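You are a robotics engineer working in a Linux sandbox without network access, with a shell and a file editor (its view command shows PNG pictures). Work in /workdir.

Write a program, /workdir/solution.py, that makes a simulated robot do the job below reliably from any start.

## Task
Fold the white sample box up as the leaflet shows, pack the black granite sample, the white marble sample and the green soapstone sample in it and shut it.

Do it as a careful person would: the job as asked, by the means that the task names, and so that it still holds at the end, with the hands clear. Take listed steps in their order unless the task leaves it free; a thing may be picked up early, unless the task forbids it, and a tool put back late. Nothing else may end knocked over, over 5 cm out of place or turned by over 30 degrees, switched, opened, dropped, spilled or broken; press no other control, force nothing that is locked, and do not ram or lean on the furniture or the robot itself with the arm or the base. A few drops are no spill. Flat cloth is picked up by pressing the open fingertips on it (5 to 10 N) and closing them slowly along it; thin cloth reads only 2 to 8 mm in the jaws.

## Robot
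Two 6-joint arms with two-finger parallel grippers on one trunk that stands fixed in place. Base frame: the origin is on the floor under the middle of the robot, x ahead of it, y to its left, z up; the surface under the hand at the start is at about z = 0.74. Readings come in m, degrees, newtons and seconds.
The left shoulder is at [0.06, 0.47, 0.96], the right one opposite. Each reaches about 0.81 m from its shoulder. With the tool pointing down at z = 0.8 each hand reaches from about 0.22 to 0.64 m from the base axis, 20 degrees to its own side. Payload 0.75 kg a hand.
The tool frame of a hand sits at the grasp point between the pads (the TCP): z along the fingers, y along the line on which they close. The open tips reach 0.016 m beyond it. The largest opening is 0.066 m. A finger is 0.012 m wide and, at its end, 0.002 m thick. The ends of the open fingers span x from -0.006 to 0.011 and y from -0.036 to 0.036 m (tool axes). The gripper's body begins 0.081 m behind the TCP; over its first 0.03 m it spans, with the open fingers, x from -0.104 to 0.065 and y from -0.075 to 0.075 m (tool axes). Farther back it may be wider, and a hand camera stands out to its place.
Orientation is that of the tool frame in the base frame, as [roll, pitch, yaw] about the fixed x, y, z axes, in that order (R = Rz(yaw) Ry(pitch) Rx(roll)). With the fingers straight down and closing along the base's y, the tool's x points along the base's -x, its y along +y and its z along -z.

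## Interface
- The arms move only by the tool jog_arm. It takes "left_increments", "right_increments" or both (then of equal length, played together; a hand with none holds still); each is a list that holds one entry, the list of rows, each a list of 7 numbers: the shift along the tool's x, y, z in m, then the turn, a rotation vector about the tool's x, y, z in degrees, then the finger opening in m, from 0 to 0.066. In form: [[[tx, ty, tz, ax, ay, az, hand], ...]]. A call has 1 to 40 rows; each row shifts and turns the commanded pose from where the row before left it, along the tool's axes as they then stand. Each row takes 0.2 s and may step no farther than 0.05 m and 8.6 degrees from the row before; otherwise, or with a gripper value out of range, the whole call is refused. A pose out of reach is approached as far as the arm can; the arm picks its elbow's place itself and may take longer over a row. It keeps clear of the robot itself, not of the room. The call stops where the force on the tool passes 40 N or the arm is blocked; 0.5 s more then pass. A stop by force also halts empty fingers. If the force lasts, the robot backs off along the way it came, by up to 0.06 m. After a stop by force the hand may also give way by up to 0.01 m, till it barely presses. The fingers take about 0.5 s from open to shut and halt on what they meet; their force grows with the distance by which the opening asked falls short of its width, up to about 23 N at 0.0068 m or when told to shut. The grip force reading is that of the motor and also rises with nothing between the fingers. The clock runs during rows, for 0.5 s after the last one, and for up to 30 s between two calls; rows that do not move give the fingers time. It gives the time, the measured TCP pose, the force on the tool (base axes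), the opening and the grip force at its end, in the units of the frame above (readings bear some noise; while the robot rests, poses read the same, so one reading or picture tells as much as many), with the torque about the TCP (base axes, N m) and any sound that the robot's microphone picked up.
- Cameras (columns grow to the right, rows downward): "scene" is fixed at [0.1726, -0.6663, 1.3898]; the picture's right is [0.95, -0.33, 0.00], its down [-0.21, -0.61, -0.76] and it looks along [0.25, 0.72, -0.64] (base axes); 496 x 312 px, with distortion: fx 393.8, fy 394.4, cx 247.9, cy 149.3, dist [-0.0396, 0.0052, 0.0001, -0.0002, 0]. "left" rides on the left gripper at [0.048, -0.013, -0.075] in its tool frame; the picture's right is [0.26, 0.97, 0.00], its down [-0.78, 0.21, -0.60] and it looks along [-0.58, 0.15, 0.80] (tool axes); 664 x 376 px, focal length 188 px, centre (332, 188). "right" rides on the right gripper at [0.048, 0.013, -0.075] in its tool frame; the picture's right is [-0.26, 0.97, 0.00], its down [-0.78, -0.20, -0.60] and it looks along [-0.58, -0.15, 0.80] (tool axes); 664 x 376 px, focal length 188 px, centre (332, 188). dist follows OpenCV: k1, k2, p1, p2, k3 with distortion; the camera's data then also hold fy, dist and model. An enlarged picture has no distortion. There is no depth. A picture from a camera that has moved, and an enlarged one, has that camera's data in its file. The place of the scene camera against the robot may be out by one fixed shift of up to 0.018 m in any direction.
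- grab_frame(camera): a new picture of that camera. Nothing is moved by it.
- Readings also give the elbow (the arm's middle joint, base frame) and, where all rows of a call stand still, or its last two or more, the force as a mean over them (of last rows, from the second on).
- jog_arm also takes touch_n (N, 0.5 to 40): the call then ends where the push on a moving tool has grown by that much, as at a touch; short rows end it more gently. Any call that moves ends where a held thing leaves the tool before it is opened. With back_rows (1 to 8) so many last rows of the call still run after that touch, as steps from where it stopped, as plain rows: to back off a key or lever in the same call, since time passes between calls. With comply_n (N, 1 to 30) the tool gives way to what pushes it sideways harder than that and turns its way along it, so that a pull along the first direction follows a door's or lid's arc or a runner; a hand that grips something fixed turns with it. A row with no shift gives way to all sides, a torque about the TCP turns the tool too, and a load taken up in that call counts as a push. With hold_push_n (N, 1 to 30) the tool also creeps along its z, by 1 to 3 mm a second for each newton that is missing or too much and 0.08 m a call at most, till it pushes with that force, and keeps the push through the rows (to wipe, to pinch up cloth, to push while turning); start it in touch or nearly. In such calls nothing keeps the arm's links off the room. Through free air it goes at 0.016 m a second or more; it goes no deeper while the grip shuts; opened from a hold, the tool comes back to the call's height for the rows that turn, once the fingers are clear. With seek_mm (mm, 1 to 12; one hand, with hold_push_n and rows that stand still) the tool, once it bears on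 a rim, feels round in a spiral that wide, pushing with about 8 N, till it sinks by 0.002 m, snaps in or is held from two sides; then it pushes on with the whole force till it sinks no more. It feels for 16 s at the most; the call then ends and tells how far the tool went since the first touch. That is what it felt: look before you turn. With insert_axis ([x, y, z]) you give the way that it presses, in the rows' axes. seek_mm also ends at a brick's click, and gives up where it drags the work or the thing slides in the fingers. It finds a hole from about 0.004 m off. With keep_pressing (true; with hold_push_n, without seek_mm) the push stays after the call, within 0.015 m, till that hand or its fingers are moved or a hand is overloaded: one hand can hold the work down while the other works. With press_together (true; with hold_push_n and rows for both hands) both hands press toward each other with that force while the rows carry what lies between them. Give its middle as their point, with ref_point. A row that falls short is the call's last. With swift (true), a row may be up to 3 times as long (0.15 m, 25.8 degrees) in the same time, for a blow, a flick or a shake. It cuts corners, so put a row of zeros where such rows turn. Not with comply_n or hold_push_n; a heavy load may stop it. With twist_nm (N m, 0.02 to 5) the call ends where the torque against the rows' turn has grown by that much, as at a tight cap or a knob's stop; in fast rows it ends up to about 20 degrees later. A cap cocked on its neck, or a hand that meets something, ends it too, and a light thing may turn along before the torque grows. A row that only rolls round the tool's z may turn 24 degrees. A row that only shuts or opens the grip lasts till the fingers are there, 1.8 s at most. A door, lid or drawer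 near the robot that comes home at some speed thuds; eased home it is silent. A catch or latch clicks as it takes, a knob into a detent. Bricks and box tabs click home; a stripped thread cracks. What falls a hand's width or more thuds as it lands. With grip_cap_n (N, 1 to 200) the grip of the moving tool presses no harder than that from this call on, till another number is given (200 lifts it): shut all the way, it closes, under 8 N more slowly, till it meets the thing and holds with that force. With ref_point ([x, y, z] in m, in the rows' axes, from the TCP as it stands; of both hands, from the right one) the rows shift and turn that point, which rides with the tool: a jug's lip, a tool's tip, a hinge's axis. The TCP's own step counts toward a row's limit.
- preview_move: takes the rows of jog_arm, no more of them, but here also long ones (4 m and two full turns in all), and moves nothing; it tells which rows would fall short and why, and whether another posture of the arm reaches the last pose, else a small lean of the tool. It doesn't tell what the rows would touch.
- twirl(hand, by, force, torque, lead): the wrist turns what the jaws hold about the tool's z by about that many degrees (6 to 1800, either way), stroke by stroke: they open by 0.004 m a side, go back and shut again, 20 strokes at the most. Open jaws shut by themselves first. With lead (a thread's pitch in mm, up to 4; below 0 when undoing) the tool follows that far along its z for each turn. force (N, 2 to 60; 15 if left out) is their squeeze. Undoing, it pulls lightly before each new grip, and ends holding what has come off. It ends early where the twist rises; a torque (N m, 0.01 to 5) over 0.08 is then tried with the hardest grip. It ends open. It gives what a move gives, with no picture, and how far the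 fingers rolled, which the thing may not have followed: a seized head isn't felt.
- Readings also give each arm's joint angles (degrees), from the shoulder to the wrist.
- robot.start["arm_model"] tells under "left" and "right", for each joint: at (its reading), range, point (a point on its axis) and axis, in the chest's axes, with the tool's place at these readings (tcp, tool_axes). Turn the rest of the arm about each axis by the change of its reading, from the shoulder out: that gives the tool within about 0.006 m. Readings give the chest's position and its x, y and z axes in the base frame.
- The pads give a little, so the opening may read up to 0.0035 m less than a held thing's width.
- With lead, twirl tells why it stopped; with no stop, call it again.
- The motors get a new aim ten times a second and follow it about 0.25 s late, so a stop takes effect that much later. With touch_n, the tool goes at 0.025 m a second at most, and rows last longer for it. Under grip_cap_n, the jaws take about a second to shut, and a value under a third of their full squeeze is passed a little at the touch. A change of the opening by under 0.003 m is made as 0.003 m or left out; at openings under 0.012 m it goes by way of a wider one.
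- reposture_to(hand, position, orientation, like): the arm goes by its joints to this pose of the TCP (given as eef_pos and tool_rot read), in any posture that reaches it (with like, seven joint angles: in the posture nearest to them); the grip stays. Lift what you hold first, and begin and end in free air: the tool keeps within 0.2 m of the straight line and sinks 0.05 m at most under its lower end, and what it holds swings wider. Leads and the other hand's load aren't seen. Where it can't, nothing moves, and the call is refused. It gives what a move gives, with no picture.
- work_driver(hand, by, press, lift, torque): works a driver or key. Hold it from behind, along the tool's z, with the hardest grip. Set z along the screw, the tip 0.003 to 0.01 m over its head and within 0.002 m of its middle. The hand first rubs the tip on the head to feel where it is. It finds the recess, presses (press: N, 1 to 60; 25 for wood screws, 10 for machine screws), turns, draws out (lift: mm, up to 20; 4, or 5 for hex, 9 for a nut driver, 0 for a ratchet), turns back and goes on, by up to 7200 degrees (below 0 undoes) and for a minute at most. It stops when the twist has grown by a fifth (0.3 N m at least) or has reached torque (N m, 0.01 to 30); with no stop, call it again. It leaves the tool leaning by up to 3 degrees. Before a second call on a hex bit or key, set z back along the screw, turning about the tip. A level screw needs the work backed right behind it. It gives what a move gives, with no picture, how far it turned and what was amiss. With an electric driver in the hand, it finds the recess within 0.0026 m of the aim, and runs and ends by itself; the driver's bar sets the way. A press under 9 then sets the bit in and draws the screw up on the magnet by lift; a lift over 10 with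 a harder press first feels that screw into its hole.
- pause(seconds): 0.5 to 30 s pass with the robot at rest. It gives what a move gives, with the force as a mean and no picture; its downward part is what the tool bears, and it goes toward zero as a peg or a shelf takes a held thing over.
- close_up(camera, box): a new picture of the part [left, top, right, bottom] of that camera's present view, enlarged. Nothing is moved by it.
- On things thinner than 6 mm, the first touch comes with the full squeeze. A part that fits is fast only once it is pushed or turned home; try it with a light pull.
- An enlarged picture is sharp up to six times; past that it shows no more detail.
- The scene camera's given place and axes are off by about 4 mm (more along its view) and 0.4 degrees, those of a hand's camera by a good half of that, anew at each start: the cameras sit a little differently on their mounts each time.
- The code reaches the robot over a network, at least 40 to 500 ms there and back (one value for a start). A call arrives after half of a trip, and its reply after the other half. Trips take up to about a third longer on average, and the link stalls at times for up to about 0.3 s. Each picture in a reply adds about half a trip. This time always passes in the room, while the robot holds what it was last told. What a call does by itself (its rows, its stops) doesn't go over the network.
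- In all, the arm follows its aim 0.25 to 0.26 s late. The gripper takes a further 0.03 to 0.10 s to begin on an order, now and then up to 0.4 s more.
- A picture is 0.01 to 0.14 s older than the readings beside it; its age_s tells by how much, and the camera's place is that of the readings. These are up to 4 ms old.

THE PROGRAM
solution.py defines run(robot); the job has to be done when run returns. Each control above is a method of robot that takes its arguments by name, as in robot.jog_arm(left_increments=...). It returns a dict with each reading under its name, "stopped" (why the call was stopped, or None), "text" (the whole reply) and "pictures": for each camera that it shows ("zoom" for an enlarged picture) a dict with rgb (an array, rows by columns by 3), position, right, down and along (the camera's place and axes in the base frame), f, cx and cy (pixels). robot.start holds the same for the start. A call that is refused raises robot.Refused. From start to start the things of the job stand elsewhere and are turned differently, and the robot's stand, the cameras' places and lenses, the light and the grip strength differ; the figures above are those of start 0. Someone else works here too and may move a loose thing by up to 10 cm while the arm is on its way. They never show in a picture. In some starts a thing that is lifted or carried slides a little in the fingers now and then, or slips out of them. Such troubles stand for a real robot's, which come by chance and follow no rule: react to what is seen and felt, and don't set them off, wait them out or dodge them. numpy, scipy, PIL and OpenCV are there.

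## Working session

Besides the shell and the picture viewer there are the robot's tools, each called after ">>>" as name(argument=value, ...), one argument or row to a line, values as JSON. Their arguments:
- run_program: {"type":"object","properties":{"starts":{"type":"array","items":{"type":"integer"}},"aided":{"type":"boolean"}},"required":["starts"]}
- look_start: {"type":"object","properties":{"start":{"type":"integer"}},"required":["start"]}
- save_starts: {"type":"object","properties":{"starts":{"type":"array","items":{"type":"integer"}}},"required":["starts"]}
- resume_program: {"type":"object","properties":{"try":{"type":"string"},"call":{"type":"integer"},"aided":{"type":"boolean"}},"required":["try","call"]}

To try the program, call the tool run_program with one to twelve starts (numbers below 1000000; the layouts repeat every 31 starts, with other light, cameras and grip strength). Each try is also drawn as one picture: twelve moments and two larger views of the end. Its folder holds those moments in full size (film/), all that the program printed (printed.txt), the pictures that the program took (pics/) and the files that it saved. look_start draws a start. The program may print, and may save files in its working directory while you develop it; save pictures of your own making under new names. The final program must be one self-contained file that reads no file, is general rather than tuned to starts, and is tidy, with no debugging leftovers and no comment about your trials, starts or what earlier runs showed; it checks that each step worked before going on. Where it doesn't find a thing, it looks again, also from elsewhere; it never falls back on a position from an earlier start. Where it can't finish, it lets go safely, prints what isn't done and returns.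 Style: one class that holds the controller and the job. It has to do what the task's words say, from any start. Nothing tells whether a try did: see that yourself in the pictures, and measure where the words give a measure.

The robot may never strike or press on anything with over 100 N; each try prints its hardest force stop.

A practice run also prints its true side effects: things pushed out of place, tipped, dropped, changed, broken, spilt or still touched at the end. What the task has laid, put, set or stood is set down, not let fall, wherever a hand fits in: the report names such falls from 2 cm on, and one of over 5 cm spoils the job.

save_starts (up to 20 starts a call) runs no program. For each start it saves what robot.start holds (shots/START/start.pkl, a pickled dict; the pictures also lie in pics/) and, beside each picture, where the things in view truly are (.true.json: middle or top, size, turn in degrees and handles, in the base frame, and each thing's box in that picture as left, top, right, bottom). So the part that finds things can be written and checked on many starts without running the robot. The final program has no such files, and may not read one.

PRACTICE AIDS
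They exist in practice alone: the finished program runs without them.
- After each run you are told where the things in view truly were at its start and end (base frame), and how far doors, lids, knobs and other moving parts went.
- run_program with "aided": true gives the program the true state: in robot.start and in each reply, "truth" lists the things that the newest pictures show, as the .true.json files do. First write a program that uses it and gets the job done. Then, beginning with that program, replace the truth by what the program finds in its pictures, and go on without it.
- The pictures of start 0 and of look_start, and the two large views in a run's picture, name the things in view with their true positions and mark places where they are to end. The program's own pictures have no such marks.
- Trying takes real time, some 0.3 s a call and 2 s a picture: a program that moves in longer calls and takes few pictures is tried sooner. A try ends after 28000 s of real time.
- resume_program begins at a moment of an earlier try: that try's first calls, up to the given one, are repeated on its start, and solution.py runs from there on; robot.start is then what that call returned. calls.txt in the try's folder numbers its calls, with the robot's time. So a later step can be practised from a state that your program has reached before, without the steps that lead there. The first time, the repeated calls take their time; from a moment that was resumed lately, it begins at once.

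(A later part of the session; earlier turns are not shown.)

```bash
cd /workdir && sed -n 1,260p src/40_fold.py
```

```text
    # ---------------------------------------------------------------- strokes: one hand folds, the other holds

    def crease(self, name, folds=None):
        """A frame in a panel, on its crease: x toward the free edge, z off the inner face."""
        _, pivot, axis = PANELS[name][:3]
        axis = np.r_[axis, 0.0]
        return self.panel_poses(folds)[name] @ frame(np.c_[np.cross(EZ, axis), -axis, EZ],
                                                     np.r_[np.array(pivot) * MM, CARD / 2])

    def reach(self, hand, ways):
        """The room that the arm's joints and the fixed things leave for each of many ways."""
        q, room = self.readings_for(hand, ways)
        room = 0.2 * (room.min(-1) - 2 * DEG) - (np.abs(np.diff(q, axis=-2)).max((-2, -1)) > 90 * DEG)
        alive = room > -8 * MM
        room[alive] = np.minimum(room[alive], self.open_room(ways[alive]).min(-1))
        return room

    def among_card(self, room, stroke, far=()):
        """Lowers the room of each of a stroke's ways to what the card, the stones and some far points leave."""
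        for poses, gap, folds in zip(np.swapaxes(stroke["ways"], 0, 1), stroke["gaps"], stroke["folds"]):
            self.narrow(room, poses, gap, self.card_points(folds, stroke["touched"]), 2.5 * MM)
            self.narrow(room, poses, gap, self.card_points(folds), 2.5 * MM, 0.07)
            self.narrow(room, poses, gap, far, 15 * MM)
        return room

    def rate(self, hand, stroke):
        """The clearance of each of a stroke's ways for this hand."""
        return self.among_card(self.reach(hand, stroke["ways"]), stroke, self.others(hand) if stroke.get("held") else ())

    def prospects(self, stroke, shifts, also_here=False):
        """How well a stroke could be made after each of many shifts of the blank: from 0 (not at all) to 1."""
        stones, self.stones = self.stones, {}
        clear = self.among_card(np.full(len(stroke["ways"]), AMPLE), stroke)
        self.stones = stones
        keep = np.flatnonzero(clear > 0)
        keep = keep[np.argsort(stroke["cost"][keep] - clear[keep])[:400]]
        ways = stroke["ways"][keep][:, np.linspace(0, len(stroke["gaps"]) - 1, 5).astype(int)].astype("f4")
        cost, worth = stroke["cost"][keep] - stroke["cost"].min(), np.zeros(len(shifts))
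        for hand in stroke.get("hands", HANDS):
            most = np.minimum(clear[keep], self.reach(hand, ways)) if also_here else clear[keep]
            for part in np.array_split(np.arange(len(shifts)), 1 + len(shifts) // 40):
                room = np.minimum(self.reach(hand, shifts[part, None, None].astype("f4") @ ways), most)
                value = (room > 0) * np.clip(0.6 + (room - 0.5 * cost) / (2.5 * AMPLE), 0.3, 1)
                worth[part] = np.maximum(worth[part], value.max(1, initial=0))
        return worth

    def station(self, strokes, must=False):
        """Slides the blank to where the first of these strokes, and as many of the others as may be, are easy."""
        here = self.state[BOX_AT:BOX_AT + 3]
        facing = np.pi * np.round(here[2] / np.pi)
        grid = np.stack(np.meshgrid(np.arange(0.32, 0.49, 0.02), np.arange(-0.05, 0.21, 0.05),
                                    facing + np.arange(-35, 36, 7) * DEG, indexing="ij"), -1)
        places = np.vstack([grid.reshape(-1, 3), here])
        shifts = np.array([frame(turn(EZ * yaw), (x, y, TABLE)) for x, y, yaw in places]) @ np.linalg.inv(self.box())
        poses = self.panel_poses()
        card = np.vstack([carry(poses[name], self.skin[name][::2]) for name in NAMES])
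        card = card @ shifts[:, :3, :3].transpose(0, 2, 1) + shifts[:, None, :3, 3]
        grips = [self.prospects(self.clamp_stroke(name), shifts, True) for name in self.handles()]
        carried = np.max(grips + [np.zeros(len(shifts))], 0) > 0.5
        merit = np.where(carried, -0.2, -1.2) - np.linalg.norm((places - here) * (1, 1, 0.25), axis=1) * np.where(carried, 1, 8)
        merit[-1] = -9 * must
        merit -= 9 * (self.leaflet_distance(card).min(1) < 15 * MM) + 9 * (places[:, 0] < min(self.first_x, 0.38) - 0.01)
        for stone in self.stones.values():
            apart = (np.abs(carry(np.linalg.inv(stone), card)[..., :2]) - STONE[:2] / 2).max(2).min(1)
            merit -= 0.5 * np.clip(1 - apart / 0.03, 0, 2)
        for k, stroke in enumerate(strokes):
            worth = self.prospects(stroke, shifts)
            spread = uniform_filter(worth[:-1].reshape(grid.shape[:-1]), (3, 1, 3), mode="nearest").ravel()
            merit += np.r_[(worth[:-1] + 2 * spread) / 3, worth[-1]] - 5 * (worth == 0) * (k == 0)
            log("   worth here %.2f, best %.2f" % (worth[-1], worth.max()))
        best = merit.argmax()
        log("  station", here / (MM, MM, DEG), places[best] / (MM, MM, DEG), "%.2f %.2f" % (merit[-1], merit[best]))
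        if merit[best] < -4:
            raise Trouble("there is no place on the table where the hands can work on the box")
        if best < len(places) - 1 and carried[best]:
            self.slide(self.handles()[np.argmax([grip[best] for grip in grips])], places[best])
        elif best < len(places) - 1:
            self.drag(places[best])

    def handles(self):
        """The walls by which the box can be taken."""
        return [name for name in ("sideL", "sideR") if self.fold(name) > 55] + ["front"] * bool(self.fold("front") > 80)

    def slide(self, name, place):
        """Takes the box by a wall and slides it to a new place."""
        there = frame(turn(EZ * place[2]), (*place[:2], TABLE))

        def build():
            stroke, here = self.clamp_stroke(name), self.box()
            low = np.linalg.inv(here) @ stroke["ways"][:, -1]
            onward = [between(here, there, share) @ low for share in (0.25, 0.5, 0.75, 1)]
            return dict(stroke, ways=np.concatenate([stroke["ways"], np.stack(onward + [raised(onward[-1], 0.06)], 1)], 1))

        self.let_go()
        hand, poses, _ = self.set_up(build, settled=True)
        if self.room(OTHER[hand], self.tool(OTHER[hand])[None], OPEN, (), self.card_points_at(there), reach=False)[0] < 0.03:
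            self.park(OTHER[hand])
        self.move(hand, poses[1:3], 0.012, free=True)
        self.move(hand, [poses[2]] * 4, gap=np.linspace(0.04, 0, 4))
        self.move(hand, poses[3:7], 0.012)
        self.set_gap(hand, 0.05)
        self.move(hand, poses[7], 0.015)
        self.state[BOX_AT:BOX_AT + 3] = place
        self.doubt_box(4 * MM, 2 * DEG)
        self.find_again(hand)

    def card_points_at(self, there):
        """Points on the standing panels, as the box is now and on its way to another place."""
        here = self.box()
        return np.vstack([carry(between(here, there, share) @ np.linalg.inv(here), self.card_points()[::3]) for share in (0, 0.5, 1)])

    def choose(self, stroke):
        """The best hand and way for a stroke, the pose in which the other hand holds the card down, and the clearance."""
        ranked = []
        for hand in stroke.get("hands", HANDS):
            room = self.rate(hand, stroke)
            merit = np.minimum(room, AMPLE) - stroke["cost"] - 0.02 * (room < 0)
            merit -= 0.3 * MM * np.abs(self.readings_for(hand, stroke["ways"][:, 0])[0][:, 5] - self.goal[hand][5])
            ranked += [(merit[k], room[k], hand, k) for k in np.argsort(-merit)[:20:4]]
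        ranked.sort(reverse=True)
        if not stroke.get("holds") or ranked[0][1] < -8 * MM:
            return ranked[0][2], ranked[0][3], None, ranked[0][1]
        axes = self.attitudes(48, 12)
        poses = np.concatenate([self.poses_at(self.spot(*(point + (3,))[:3]), axes) for point in stroke["holds"]])
        under = ("front", "top", "inner") * (len(stroke["holds"][0]) > 2)
        near = np.vstack([self.card_points(folds, under) for folds in stroke["folds"][::(len(stroke["folds"]) - 1) // 2]])
        options, best = {}, None
        for merit, room, hand, k in ranked:
            if best is not None and merit + AMPLE < best[0] + 1.5 * MM:
                break
            holder = OTHER[hand]
            if holder not in options:
                holds = poses if self.holding is None or self.holding[0] != holder else np.r_[[self.holding[1]], poses]
                cost = 4 * MM * (1 + holds[:, 2, 2])
                cost += 0.4 * MM * np.abs(self.readings_for(holder, holds)[0][:, 5] - self.goal[holder][5])
                cost[:len(holds) - len(poses)] = -2 * MM
                free = self.room(holder, holds, 0.0, near)
                keep = np.argsort(cost - np.minimum(free, AMPLE))[:max(1, (free > -2 * MM).sum())]
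                options[holder] = holds[keep], cost[keep], free[keep]
            holds, cost, free = options[holder]
            swept = np.vstack([self.arm_points(hand, pose, gap) for pose, gap in zip(stroke["ways"][k], stroke["gaps"])])
            swept = swept[np.unique(np.round(swept / 0.012), axis=0, return_index=True)[1]]
            for part in np.array_split(np.arange(len(holds)), 1 + len(holds) // 150):
                clear = np.minimum(free[part], self.room(holder, holds[part], 0.0, (), swept, reach=False))
                total = merit + np.minimum(clear, AMPLE) - cost[part] - 0.02 * (clear < 0)
                if best is None or total.max() > best[0]:
                    best = total.max(), hand, k, holds[part][total.argmax()], min(room, clear[total.argmax()])
                if clear.max() >= min(AMPLE, free[part].min()):
                    break
        return best[1:]

    def drag(self, place):
        """Draws the flat blank toward a new place, with one hand pressing on its base and one on its lid."""
        self.let_go()
        x, y, yaw = place + np.clip((place - self.state[BOX_AT:BOX_AT + 3]) / 2, -DRAG_LEAD, DRAG_LEAD)
        here, there = self.box(), frame(turn(EZ * yaw), (x, y, TABLE))
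        axes, near, paths, swept = self.attitudes(48, 12), self.card_points(), {}, ()
        lid_hand = "left" if here[1, 1] > 0 else "right"
        for hand, point in ((OTHER[lid_hand], (0, -25, 3)), (lid_hand, (0, 185, 3))):
            ways = np.stack([between(here, there, share) @ np.linalg.inv(here) @ self.poses_at(self.spot(*point), axes)
                             for share in np.linspace(0, 1, 4)], 1)
            room = np.min([self.room(hand, ways[:, 0], 0.0, near, swept)] + [self.room(hand, ways[:, k], 0.0) for k in (1, 2, 3)], 0)
            q = self.readings_for(hand, ways)[0]
            cost = 4 * MM * (1 + ways[:, 0, 2, 2]) + 0.4 * MM * np.abs(q[:, 0, 5] - self.goal[hand][5])
            k = np.argmax(np.minimum(room, AMPLE) - cost - (np.ptp(q[..., 5], axis=1) > np.pi))
            if room[k] < 0:
                raise Trouble("the hands cannot reach to slide the blank")
            paths[hand], swept = ways[k], self.arm_points(hand, ways[k, 0], 0.0)
        for hand, path in paths.items():
            self.make_way(hand, raised(path[0], 15 * MM), 0.0)
            self.travel(hand, raised(path[0], 15 * MM), 0.0)
        pushes = {hand: 4 * unit(path[-1, :3, 3] - path[0, :3, 3]) - 14 * EZ for hand, path in paths.items()}
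        self.move_both({h: [raised(p[0], 2 * MM), p[0]] for h, p in paths.items()}, 0.005,
                       pushes=dict.fromkeys(HANDS, [0 * EZ, -14 * EZ]))
        length = max(np.linalg.norm(path[-1, :3, 3] - path[0, :3, 3]) for path in paths.values())
        shares = np.linspace(0, 1, 3 + int(length / 0.008))[1:]
        self.move_both({h: [between(here, there, share) @ np.linalg.inv(here) @ p[0] for share in shares]
                        for h, p in paths.items()}, 1.0, pushes=pushes)
        self.move_both({h: [p[-1], raised(p[-1], 0.04)] for h, p in paths.items()}, 0.012)
        self.state[BOX_AT:BOX_AT + 3] = x, y, yaw
        self.doubt_box(30 * MM, 10 * DEG)
        self.find_again(OTHER[lid_hand])

    def let_go(self):
        """Lifts the hand that holds the card down."""
        if self.holding is not None:
            (hand, pose), self.holding = self.holding, None
            clamped = self.opening(hand) > 0.5 * MM and self.reply[hand + "_grip_force"] > 3
            if clamped:
                self.move(hand, [raised(pose, 3 * MM)] * 2)
                self.set_gap(hand, 0.05)
            self.move(hand, [pose, raised(pose, 0.06)], 0.015)

    def park(self, hand):
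        """Takes a hand out of the way, to its own side."""
        if self.holding is not None and self.holding[0] == hand:
            self.let_go()
        self.travel(hand, frame(DOWN, (0.33, -0.33 * MIRROR[hand], 0.97)))

    def make_way(self, hand, pose, gap):
        """Parks the other hand if it is where this one has to go."""
        poses = np.reshape([pose, raised(pose, 0.06)], (-1, 4, 4))
        if self.room(hand, poses, gap, (), self.others(hand), reach=False).min() < 0:
            self.park(OTHER[hand])

    def set_up(self, build, settled=False):
        """Places both hands for a stroke and looks from there. Returns the hand, its poses and the stroke."""
        for _ in range(5):
            stroke = build()
            hand, k, hold, room = self.choose(stroke)
            log("  choose", hand, stroke["tags"][k], "room %.1f" % (room / MM), hold is not None and carry(np.linalg.inv(self.box()) @ hold, TIP) / MM, hold is not None and self.box()[:3, :3].T @ hold[:3, 2] * 10)
            if room < -2 * MM and (settled or stroke.get("held")):
                break
            if room < -2 * MM:
                self.station([stroke], must=True)
                continue
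            holder, first, gap = OTHER[hand], stroke["ways"][k, 0], stroke["gaps"][0]
            if stroke.get("held"):
                pass
            elif hold is None:
                self.let_go()
                self.make_way(hand, stroke["ways"][k], gap)
            elif self.holding is None or not np.allclose(hold, self.holding[1]) or not self.load[holder].any():
                self.let_go()
                self.make_way(holder, raised(hold, 15 * MM), 0.0)
                self.travel(holder, raised(hold, 15 * MM), 0.0)
                self.move(holder, [raised(hold, 2 * MM), hold], 0.005, push=[0 * EZ, -HOLD_DOWN * EZ])
                self.holding = holder, hold
            self.travel(hand, first, gap)
            self.doubt_box(2 * MM, 0.6 * DEG)
            self.observe(self.take(hand))
            stroke = build()
            if self.rate(hand, dict(stroke, ways=stroke["ways"][k:k + 1]))[0] > -4 * MM:
                return hand, stroke["ways"][k], stroke
        raise Trouble("the hands have no room to work on the box")

    def drive(self, hand, poses, pushes, step, at=TIP, gap=None, **options):
        return self.move(hand, poses, step, gap, pushes, at=at, **options)

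    @staticmethod
    def straddle(flat, points, rolls, leans, flip, offsets):
        """Poses of a hand that closes across a crease, with the lowest corner of one fingertip at these points.

        The hand rolls over the parent panel and leans along the crease (degrees); offsets lead outward from the
        middle of the hand to that fingertip.
        """
        rolls, leans = np.broadcast_arrays(rolls, leans)
        axes = Rotation.from_euler("xy", np.c_[leans, -rolls], degrees=True).as_matrix() @ np.c_[flip * EY, flip * EX, -EZ]
        corner = TIP + np.outer(4.5 * MM * np.clip(-axes[:, 2, 0] * 8, -1, 1), EX) + np.outer(flip * offsets, EY)
        return flat @ Job.poses_at(np.array(points), axes, corner)

    def pinch_stroke(self, name):
        """One fingertip stands on the parent panel, the other presses on the free edge, and the hand rolls over."""
        flat, width = self.crease(name, {name: 0.0}), WIDTH[name]
        inside = OPEN - 4.5 * MM - width
        rolls = np.r_[-4.2, -4.2, -2.8, 1, 5, 10, 15, 21, 27, [33] * (name == "inner")]
        lever = inside * np.sin(rolls * DEG)
        gaps = inside * np.cos(rolls * DEG) + np.sqrt(width ** 2 - lever ** 2)
        angles = np.maximum(rolls + np.arcsin(lever / width) / DEG, 0)
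```

```bash
cd /workdir && sed -n 260,500p src/40_fold.py; cat src/50_pack.py
```

```text
        angles = np.maximum(rolls + np.arcsin(lever / width) / DEG, 0)
        gaps[:3] = OPEN
        ways, cost, tags = [], [], []
        for along, lean, flip, upright in itertools.product(ALONG[name], range(-40, 41, 8), (1, -1), (0, 0.5)):
            points = np.tile([-inside, along * MM, CARD / 2], (len(rolls), 1))
            points[0, 2] += 0.025
            way = self.straddle(flat, points, rolls, lean * (1 - upright * rolls.clip(0) / rolls[-1]), flip, -gaps / 2)
            ways.append(np.r_[way, [raised(way[-1], 0.03)]])
            cost.append((0.08 * abs(lean) + 0.02 * abs(along - ALONG[name][0]) + 3 * upright) * MM)
            tags.append((along, lean, flip, upright))
        return dict(ways=np.array(ways), cost=np.array(cost), gaps=np.r_[gaps, OPEN], touched=(name,), tags=tags,
                    folds=[{name: angle} for angle in np.r_[angles, angles[-1] / 2]], out=flat[:3, 0], holds=self.holds_for(name))

    def pinch(self, name):
        """Gives a flat panel its first bend, so that its edge stays off the table."""
        hand, poses, stroke = self.set_up(lambda: self.pinch_stroke(name))
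        across, force = EY * np.sign(poses[0, :3, 1] @ stroke["out"]) * OPEN, PINCH_PUSH

        def press(path, step, share, gap=None, ramp=1.0):
            nonlocal force
            done = self.move(hand, path, step, gap, np.outer(ramp, -force * EZ - PINCH_BIAS * stroke["out"]),
                             at=TIP - (share - 0.5) * across)
            short = np.clip(PINCH_PUSH + 2 - self.force(hand)[2], -4, 10) * done
            force += 0.8 * short
            log("     roll %.1f grip %.1f force %.0f" % (np.arcsin(unit(across) @ self.tool(hand)[2, :3]) / DEG, self.reply[hand + "_grip_force"], force))
            return done, short

        self.move(hand, raised(poses[1], 6 * MM), 0.01, free=True)
        self.settle(hand, raised(poses[1], 6 * MM), 1.5 * MM)
        if abs(press(poses[[1, 1, 1, 2]], 0.004, 0.65, ramp=[0.3, 0.7, 1, 1])[1]) > 3:
            press(poses[[2, 2]], 0.004, 0.65)
        self.set_gap(hand, OPEN - 14 * MM, grip_cap_n=PINCH_GRIP)
        for part, step in ((poses[3:5], 0.0007), (poses[5:7], 0.0007), (poses[7:-1], 0.0009)):
            if self.reply[hand + "_grip_force"] < 3 or not press(part, step, 0.95, self.opening(hand) - 10 * MM)[0]:
                break
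        reached = self.true_chain(hand, self.goal[hand])[0]
        self.move(hand, [reached] * 3, 0.01, OPEN, np.outer([0.5, 0.2, 0], -force * EZ * self.load[hand].any()))
        self.move(hand, raised(reached, 0.03), 0.012, grip_cap_n=200)
        return hand

    def hook_stroke(self, name, schedule, alongs):
        """A stroke in which the inner face of an open finger takes a panel's free edge through a schedule of folds."""
        flat = self.crease(name, dict.fromkeys(NAMES, 0.0))
        out, side = flat[:3, 0], flat[:3, 1]
        first = np.clip(self.edge_height(name, schedule[0]) - 1 * MM, 3 * MM, HOOK_DEPTH)
        tips, pushes, rises = [], [], []
        for folds in schedule:
            panel = self.crease(name, folds)
            axial, normal = panel[:3, 0], panel[:3, 2]
            rise = (np.arctan2(axial[2], axial @ out) / DEG + 90) % 360 - 90
            down = axial if rise > 90 + HOOK_ROLL else turn(side * -HOOK_ROLL * DEG) @ EZ
            tips.append(carry(panel, (WIDTH[name], 0, -CARD / 2)) - np.interp(rise, (45, 80), (first, HOOK_DEPTH)) * down)
            share = np.interp(rise, (45, 65), (1, 0))
            push = np.interp(rise, (45, 65, 120, 165), (5, 3, 3, 15 if "side" in name else 6))
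            pushes.append(normal * push - share * HOOK_PUSH * unit(axial + out) - np.interp(rise, (140, 172), (0, 7)) * out)
            rises.append(rise)
        start = tips[0] + 6 * MM * out
        tips = np.array([start + 0.035 * EZ, start + 4 * MM * EZ, start - 2 * MM * out, *tips,
                         tips[-1] + max(0.03, TABLE + 0.075 - tips[-1][2]) * EZ - 8 * MM * normal])
        rises = np.array(rises[:1] * 3 + rises + rises[-1:])
        gaps = np.interp(rises, (60, 125, 170), (HOOK_GAP, 0.032, 0.02))
        ways, cost, tags = [], [], []
        for along, lean, flip, late in itertools.product(alongs, range(-45, 46, 9), (1, -1), (0, -15, 15)):
            rolls = HOOK_ROLL + late * np.clip((rises - 90) / 30, 0, 1)
            ways.append(self.straddle(flat, carry(np.linalg.inv(flat), tips) + along * MM * EY, rolls, lean, flip, gaps / 2))
            cost.append((0.06 * abs(lean) + 0.02 * abs(along - alongs[0]) + 0.05 * abs(late)) * MM)
            tags.append((along, lean, flip, late))
        return dict(ways=np.array(ways), cost=np.array(cost), gaps=gaps, pushes=pushes, holds=self.holds_for(name),
                    folds=schedule[:1] * 3 + schedule + [{key: 0.55 * angle for key, angle in schedule[-1].items()}],
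                    touched=(name,), out=out, tags=tags)

    def edge_height(self, name, folds=None):
        return carry(self.crease(name, folds), (WIDTH[name], 0, -CARD / 2))[2] - TABLE

    @staticmethod
    def sweep(first, last):
        return np.linspace(first, last, 2 + int(abs(last - first) / 15))

    @staticmethod
    def holds_for(name):
        """Where one hand may hold the card down while the other folds this panel."""
        end = 1 if name[-1] == "R" else -1
        if name == "inner":
            return [(x, y) for x in (0, 40, -40) for y in (-5, 20)]
        if name == "flap":
            return [(x, y) for x in (0, 40, -40, 70, -70) for y in (172, 195)]
        return [(end * x, y) for x in (10, -25) for y in ((-40, 0, 40) if "side" in name else (135, 165, 200))]

    def lift_stroke(self, name, now=None):
        """The stroke that folds a panel whose edge is off the table."""
        now = now or {panel: self.fold(panel) for panel in (name, "front", "top")}
        if name == "inner":
            bent = now["top"] + now["inner"]
            keys = [(angle, bent + (max(bent, 24) - bent) * min(1, (angle - now["front"]) / 20))
                    for angle in np.linspace(now["front"], 96, 8)]
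            schedule = [dict(front=angle, top=bent / 2, inner=bent / 2) for angle, bent in keys]
            return self.hook_stroke(name, schedule, (0, 22, -22))
        schedule = [{name: angle} for angle in self.sweep(now[name], OVERBEND[name[:4]])]
        for folds in schedule if "side" in name else ():
            folds.update(dict.fromkeys(("front ear" + name[-1], "back ear" + name[-1]),
                                       np.interp(folds[name], (138, 160), (0, -78))))
        return self.hook_stroke(name, schedule, ALONG[name])

    def hook(self, name):
        """Folds a panel by its raised edge, well past the angle at which it is to rest."""
        hand, poses, stroke = self.set_up(lambda: self.lift_stroke(name))
        at = TIP + EY * np.sign(poses[0, :3, 1] @ stroke["out"]) * HOOK_GAP / 2
        self.move(hand, poses[1], 0.01, free=True)
        self.move(hand, poses[[2, 3, 3]], 0.004, push=np.outer([0, 0.5, 1], -HOOK_PUSH * stroke["out"]), at=at)
        for k in range(4, len(poses) - 1, self.STEP):
            e = min(k + self.STEP, len(poses) - 1)
            self.drive(hand, poses[k:e], stroke["pushes"][k - 3:e - 3], 0.005, at, stroke["gaps"][k:e])
        self.drive(hand, poses[-1], None, 0.012)
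        return hand

    def clamp_stroke(self, name, hands=HANDS):
        """The open fingers come down astride a wall; at a side they lean toward the lid if they can."""
        flat, lean_out = self.crease(name, {name: 0.0}), 25 * np.cos(self.fold(name) * DEG)
        points = (np.array([(lean_out, 0, 65), (lean_out, 0, 35), (0, 0, 7)]) - 3.3 * EX * (name == "front")) * MM
        tags = list(itertools.product((0, 20, -20, 40, -40), range(-45, 46, 9), (1, -1), (0, 5)))
        ways = [self.straddle(flat, points + along * MM * EY, np.full(3, roll), lean, flip, np.zeros(3))
                for along, lean, flip, roll in tags]
        ways = np.array(ways)
        leaning = ways[:, 0, :3, 2] @ self.box()[:3, 1]
        cost = (8 * np.abs(leaning + 0.45) * (name != "front") + np.abs(tags) @ (0.04, 0.03, 0, 0.4)) * MM
        return dict(ways=ways, cost=cost, gaps=[0.06] * 3, folds=[{}] * 3, hands=hands, tags=tags,
                    touched=(name, "top", "inner") if name == "front" else (name,))

    def clamp(self, name, hands=HANDS):
        """Squeezes a side upright and holds the box down by it."""
        hand, poses, _ = self.set_up(lambda: self.clamp_stroke(name, hands))
        self.move(hand, poses[1:], 0.012, free=True)
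        self.move(hand, [poses[-1]] * 6, gap=np.linspace(0.05, 0, 6))
        hold = raised(poses[-1], -4 * MM)
        self.move(hand, [hold] * 2, push=np.outer([0.5, 1], -HOLD_DOWN * EZ))
        self.holding = hand, hold
        return hand

    def tuck_stroke(self):
        """One finger of an open hand rolls the inner wall over and down, while the other comes down behind the front wall."""
        flat, top, inner = self.crease("front", dict(front=0.0)), self.fold("top"), self.fold("inner")
        keys = [(self.fold("front"), top, inner, 27, 2), (90, top, inner, 27, 5),
                (91, max(top, 30), max(inner, 28), 28, 9), (91, max(top, 58), max(inner, 30), 30, 9),
                (90, 82, 38, 33, 8), (89, 96, 52, 38, 6)]
        schedule = [dict(zip(("front", "top", "inner"), key)) for key in keys]
        panels = [np.linalg.inv(flat) @ self.crease("inner", folds) for folds in schedule]
        tips = [carry(panel, (key[3] * MM, 0, -CARD / 2)) for panel, key in zip(panels, keys)]
        pushes = [key[4] * flat[:3, :3] @ panel[:3, 2] for panel, key in zip(panels, keys)]
        start = np.array([max(carry(panels[0], (WIDTH["inner"], 0, 0))[0], tips[0][0]) + 10 * MM, 0, tips[0][2]])
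        tips = np.array([start + 0.035 * EZ, start, *tips, (-25 * MM, 0, 2 * MM)])
        rolls = np.array([-20.0] * 6 + [-15, -6, TUCK_ROLL])
        gaps = np.array([44] * 5 + [48, 48, 40, 36]) * MM
        hand, held = OTHER[self.holding[0]], carry(np.linalg.inv(flat), self.holding[1][:3, 3])[1]
        ways, cost, tags = [], [], []
        for along, lean, flip in itertools.product((0, 20, -20), range(-36, 37, 9), (1, -1)):
            axes = flat[:3, :3] @ Rotation.from_rotvec(np.outer(-rolls * DEG, EY)).as_matrix()
            axes = axes @ turn(EX * lean * DEG) @ np.c_[flip * EY, flip * EX, -EZ]
            corner = TIP + EX * 4.5 * MM * np.clip(-axes[0, 2, 0] * 8, -1, 1) - np.outer(flip * (gaps / 2 + 2 * MM), EY)
            ways.append(self.poses_at(carry(flat, tips + along * MM * EY), axes, corner))
            cost.append(0.1 * abs(lean) * MM + 0.05 * abs(along * MM - 0.35 * held))
            tags.append((along, lean, flip))
        return dict(ways=np.array(ways), cost=np.array(cost), gaps=gaps, pushes=pushes + [4 * flat[:3, 0] - 8 * EZ], tags=tags,
                    folds=schedule[:1] * 2 + schedule + schedule[-1:], touched=("front", "top", "inner"),
                    hands=[hand], held=True)

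    def tuck(self):
        hand, poses, stroke = self.set_up(self.tuck_stroke)
        self.move(hand, poses[1], 0.012, stroke["gaps"][1], free=True)
        for k in range(2, len(poses), self.STEP):
            self.drive(hand, poses[k:k + self.STEP], stroke["pushes"][k - 2:k - 2 + self.STEP], 0.007, gap=stroke["gaps"][k:k + self.STEP])
        squeeze = poses[-1].copy()
        squeeze[:3, 3] += self.box()[:3, 1] * (-67 * MM - carry(np.linalg.inv(self.box()) @ squeeze, TIP)[1])
        for share, gap in zip(np.linspace(0.25, 1, 4), (0.028, 0.02, 0.012, 0.004)):
            self.drive(hand, [between(poses[-1], squeeze, share)] * 2, -3 * EZ, 0.003, gap=gap)
        self.set_gap(hand, 0.0)
        self.move(hand, [squeeze] * 2, 0.002, push=-12 * EZ)
        away = raised(squeeze, 3 * MM)
        away[:3, 3] += 0.02 * self.box()[:3, 1]
        self.move(hand, [between(squeeze, away, share) for share in (0.1, 0.5, 1)], 0.01, gap=[0.02, 0.045, OPEN])
        self.move(hand, raised(away, 0.09), 0.015)
        return hand

    def touch(self, name, folds, point, axes):
        """Poses in which the shut fingers touch a panel's outer face with their tips by a point of its crease's frame.

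        Also returns where on the panel they touch, in that frame.
        """
        rim = np.array([(4.5 + sx * np.interp(back, *np.array(FINGER).T[[0, 1]]),
                         sy * np.interp(back, *np.array(FINGER).T[[0, 2]]), 16 - back)
                        for back in range(0, 57, 2) for sx in (1, -1) for sy in (1, -1)]) * MM
        panel = self.crease(name, folds)
        poses = self.poses_at(carry(panel, np.insert(point, 2, -CARD / 2, -1)), axes)
        rim = rim @ axes.transpose(0, 2, 1) + poses[:, None, :3, 3]
        local = carry(np.linalg.inv(self.panel_poses(folds)[name]), rim)
        depth = np.where(self.outside_by(name, local[..., :2]) < 0, local[..., 2], -1)
        poses[:, :3, 3] -= depth.max(1).clip(0)[:, None] * panel[:3, 2]
        return poses, carry(np.linalg.inv(panel), rim[np.arange(len(rim)), depth.argmax(1)])

    def poke_stroke(self, name, schedule, points, axes):
        """A stroke in which the shut fingers push a panel through a schedule of folds."""
        ways = [self.touch(name, folds, point, axes)[0] for folds, point in zip(schedule, points)]
        pushes = [self.crease(name, folds)[:3, 2] for folds in schedule]
        first, last = ways[0].copy(), ways[-1].copy()
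        first[:, :3, 3] -= 6 * MM * pushes[0]
        last[:, :3, 3] -= 14 * MM * pushes[-1]
        ways = np.stack([raised(first, 0.04), first, *ways, last, raised(last, 0.035)], 1)
        return dict(ways=ways, gaps=[0.0] * ways.shape[1], pushes=pushes, touched=(name,),
                    folds=schedule[:1] * 2 + schedule + schedule[-1:] * 2, tags=(axes[:, :, 2] @ self.box()[:3, :3] * 10))

    def ear_stroke(self, name):
        """The tips push an ear round, at first low down and far out, where that tips its side the least."""
        end, wall, side = (1 if name[-1] == "R" else -1), (1 if name.startswith("back") else -1), "side" + name[-1]
        first, rest, axes = self.fold(name), self.fold(side), self.attitudes(60, 12)
        angles = np.linspace(first, 150, 9)
        schedule = [{name: first}] + [{name: angle, side: np.interp(angle, (0, 45, 90, 150), (86, 84, rest, rest - 8))}
                                      for angle in angles]
        points = [(np.interp(angle, (45, 90), (44, 38)) - 3 * wall, end * wall * np.interp(angle, (30, 75), (11, 5)))
                  for angle in np.r_[first, angles]]
        stroke = self.poke_stroke(name, schedule, np.array(points) * MM, axes)
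        contact = self.touch(name, {name: 15, side: 86}, np.array(points[0]) * MM, axes)[1]
        tipping = (23.5 * MM - end * wall * contact[:, 1]) / contact[:, 0]
        stroke["tags"] = np.c_[stroke["tags"], 10 * tipping]
        return dict(stroke, cost=20 * MM * tipping.clip(0.3) + 6 * MM * (1 + axes[:, 2, 2]),
                    holds=[(end * x, wall * y) for x in (0, -35) for y in (-30, 0)])

    def poke(self, build):
        hand, poses, stroke = self.set_up(build)
        self.move(hand, poses[1], 0.012, free=True)
        for k in range(2, len(poses) - 2, self.STEP):
            self.drive(hand, poses[k:min(k + self.STEP, len(poses) - 2)], stroke["pushes"][k - 2:k - 2 + self.STEP], 0.008)
        self.drive(hand, poses[-2:], None, 0.012)
        return hand

    # ---------------------------------------------------------------- packing

    def grip_stroke(self, name, berths):
        """The ways to take a stone by its long faces and to set it down in one of these berths."""
        stone, ways, cost, tags = self.stones[name], [], [], []
        for lean, flip, end, berth, y in itertools.product(range(-40, 41, 8), (1, -1), (1, -1), berths, (0, 8, -8)):
            axes = turn(EY * lean * DEG) @ np.c_[-flip * EX, flip * EY, -EZ]
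            grip = self.poses_at(np.array([0, 0, -2 * MM]), axes)
            taken = stone @ grip
            placed = self.box() @ frame(turn(EZ * end * np.pi / 2), (berth * MM, y * MM, CARD + STONE[2] / 2)) @ grip
            ways.append([raised(taken, 0.06), taken, raised(taken, CARRY), raised(placed, CARRY), placed, raised(placed, 0.06)])
            cost.append((0.1 * abs(lean) + 0.2 * abs(y) + 0.02 * (62 - abs(berth))) * MM)
            tags.append((lean, flip, end, berth, y))
        return dict(ways=np.array(ways), cost=np.array(cost), gaps=[OPEN, OPEN, 0.05, 0.05, 0.054, 0.054], folds=[{}] * 6,
                    touched=(name,), tags=tags)

    def pack(self, name, berths):
        hand, poses, stroke = self.set_up(lambda: self.grip_stroke(name, berths))
        self.move(hand, poses[1], 0.012, free=True)
        self.settle(hand, poses[1], 2 * MM)
        self.move(hand, [poses[1]] * 3, gap=[0.058, 0.05, 0.03])
        self.set_gap(hand, 0.03)
        weight = 1.8 * EZ
        self.move(hand, poses[2], 0.012, push=weight)
        over = [frame(between(poses[2], poses[3], share)[:3, :3], poses[2, :3, 3] + share * (poses[3, :3, 3] - poses[2, :3, 3])) for share in (0.5, 1)]
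        q = self.readings_for(hand, poses[2:4])[0]
        way = [self.true_chain(hand, q[0] + share * (q[1] - q[0]))[0] for share in np.linspace(0, 1, 7)[1:]]
        way = [frame(turn(EZ * np.arctan2(*(pose[:3, :3] @ poses[2, :3, :3].T)[[1, 0], 0])) @ poses[2, :3, :3], (*pose[:2, 3], poses[3, 2, 3])) for pose in way]
        self.move(hand, way, 0.025, push=weight)
        self.move(hand, raised(poses[4], 12 * MM), 0.01, push=weight)
        self.move(hand, [poses[4], raised(poses[4], -1 * MM)], 0.003, push=[weight, -4 * EZ])
        self.set_gap(hand, 0.054)
        self.move(hand, poses[5], 0.012)
        return hand, stroke

    # ---------------------------------------------------------------- the lid

    def press_stroke(self, points, hands=HANDS, folds=({}, {})):
        """The shut fingers come down on one of some points of the box (mm)."""
        axes = self.attitudes(36, 12)
        low = np.concatenate([self.poses_at(self.spot(*point), axes) for point in points])
        cost = 8 * MM * (1 + low[:, 2, 2]) + 3 * MM * np.abs(low[:, :3, 1] @ self.box()[:3, 1])
        return dict(ways=np.stack([raised(low, 0.03), low], 1), cost=cost, gaps=[0.0] * 2, folds=folds, hands=hands,
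                    touched=("front", "top", "inner", "lid", "flap"), tags=low[:, :3, 2] @ self.box()[:3, :3] * 10)

    def flap_stroke(self):
        """The fingers take the standing flap and lift the lid by it."""
        first, flap = self.fold("back"), self.fold("flap")
        schedule = [dict(back=angle, flap=flap - 0.15 * (angle - first)) for angle in np.linspace(first, 62, 6)]
        panels = np.array([self.crease("flap", folds) for folds in schedule])
        ways, cost, tags = [], [], []
        for along, lean, flip in itertools.product((0, 25, -25, 50, -50), range(-45, 46, 9), (1, -1)):
            grip = self.poses_at(np.array([15, along, 0]) * MM, turn(EZ * lean * DEG) @ np.c_[flip * EY, -flip * EZ, -EX])
            back = frame(origin=-0.045 * turn(EZ * lean * DEG) @ -EX)
            ways.append([panels[0] @ back @ grip, *(panels @ grip), panels[-1] @ back @ grip])
            cost.append((0.05 * abs(lean) + 0.04 * abs(along)) * MM)
            tags.append((along, lean, flip))
        return dict(ways=np.array(ways), cost=np.array(cost), gaps=[0.04, 0.04] + [0.003] * 5 + [0.04], tags=tags,
                    folds=schedule[:1] + schedule + schedule[-1:], touched=("flap",), holds=[(x, -68, 48) for x in (0, 40, -40)])

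    def lift_lid(self):
        hand, poses, stroke = self.set_up(self.flap_stroke)
        self.move(hand, poses[1], 0.01, free=True)
        self.move(hand, [poses[1]] * 3, gap=[0.025, 0.01, 0.0])
        for k in range(2, len(poses) - 1, self.STEP):
            self.drive(hand, poses[k:min(k + self.STEP, len(poses) - 1)], 2 * EZ, 0.012)
        self.set_gap(hand, 0.04)
        self.move(hand, poses[-1], 0.015)
        return hand

    def lid_stroke(self):
        """The shut fingers push the lid up from behind and over, until the flap hangs just above the front wall."""
        back, lid = self.fold("back"), self.fold("lid")
        schedule = [dict(back=angle, lid=lid) for angle in self.sweep(back, 90)]
        schedule += [dict(back=90, lid=angle) for angle in np.linspace(max(lid, 20), 42, 3)]
        axes = self.attitudes(72, 12)
        axes = axes[axes[:, :, 2] @ self.box()[:3, 1] < -0.3]
        points = np.array([(np.interp(folds["back"], (30, 70), (122, 108)), 0) for folds in schedule]) * MM
        stroke = self.poke_stroke("lid", schedule + [dict(back=90, lid=70), dict(back=90, lid=90)], np.r_[points, points[-2:]], axes)
        ways = stroke["ways"][:, :-2]
        ways[:, 0] = ways[:, 1]
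        ways[:, 0, :3, 3] += 0.035 * self.box()[:3, 1]
        count = len(schedule) + 2
        return dict(stroke, ways=ways, gaps=stroke["gaps"][:count], folds=stroke["folds"][:count], touched=("lid", "flap"),
                    cost=10 * MM * np.abs(axes[:, :, 2] @ self.box()[:3, 1] + 0.75) + 5 * MM * np.abs(axes[:, :, 2] @ self.box()[:3, 0]),
                    holds=[(x, -68, 48) for x in (0, 40, -40)])

    def guide_stroke(self, hand):
        """The shut fingers push the hanging flap in behind the front wall."""
        axes = self.attitudes(72, 12)
        axes = axes[axes[:, :, 2] @ self.box()[:3, 1] > 0.55]
        points = ((-115, 85), (-95, 71), (-53, 70), (-55, 57), (-95, 66))
        ways = np.concatenate([np.stack([self.poses_at(self.spot(x, y, z), axes) for y, z in points], 1) for x in (0, 30, -30)])
        cost = 10 * MM * np.abs(ways[:, 0, :3, 2] @ self.box()[:3, 1] - 0.8) + 3 * MM * np.abs(ways[:, 0, 2, 1])
        folds = [dict(back=90, lid=70, flap=flap) for flap in (70, 70, 110)] + [dict(back=90, lid=78, flap=105)] * 2
        return dict(ways=ways, cost=cost, gaps=[0.0] * 5, folds=folds, touched=("flap",), hands=[hand], held=True,
                    tags=ways[:, 0, :3, 2] @ self.box()[:3, :3] * 10)

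    def shut(self):
        hand, poses, stroke = self.set_up(self.lid_stroke)
        self.move(hand, poses[1], 0.012, free=True)
        for k in range(2, len(poses) - 2, self.STEP):
            e = min(k + self.STEP, len(poses) - 2)
            self.drive(hand, poses[k:e], 2 * np.array(stroke["pushes"][k - 2:e - 2]), 0.012)
        guide, axes = OTHER[hand], poses[:1, :3, :3]

        def on_lid(angle):
            return self.touch("lid", dict(back=90, lid=angle), np.array([108, 0]) * MM, axes)[0][0]

        self.expect("back", 90, 1)
        self.expect("lid", 42, 3)
        (_, hold), self.holding = self.holding, None
        self.move(guide, [hold, raised(hold, 0.01), frame(hold[:3, :3], hold[:3, 3] + 0.02 * EZ - 0.05 * self.box()[:3, 1])], 0.012)
        self.drive(hand, [on_lid(56), on_lid(70)], -2 * EZ, 0.008)
        self.expect("lid", 70, 2)
        _, way, _ = self.set_up(lambda: self.guide_stroke(guide))
        self.drive(guide, way[1], None, 0.01)
        self.drive(guide, way[2], 2 * self.box()[:3, 1], 0.006)
        self.move_both({hand: [on_lid(76.5)], guide: [way[3]]}, 0.004, pushes={hand: -3 * EZ, guide: 2 * self.box()[:3, 1]})
        self.drive(hand, on_lid(81), -4 * EZ, 0.003)
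        self.drive(guide, way[4], None, 0.01)
        self.drive(hand, on_lid(86), -5 * EZ, 0.004)
        self.drive(hand, on_lid(90), -8 * EZ, 0.004)
        self.drive(hand, [on_lid(90)] * 2, -18 * EZ, 0.004)
        self.drive(hand, [on_lid(90), raised(on_lid(90), 0.01)], None, 0.004)
        self.drive(hand, raised(on_lid(90), 0.06), None, 0.012)
        return hand
```

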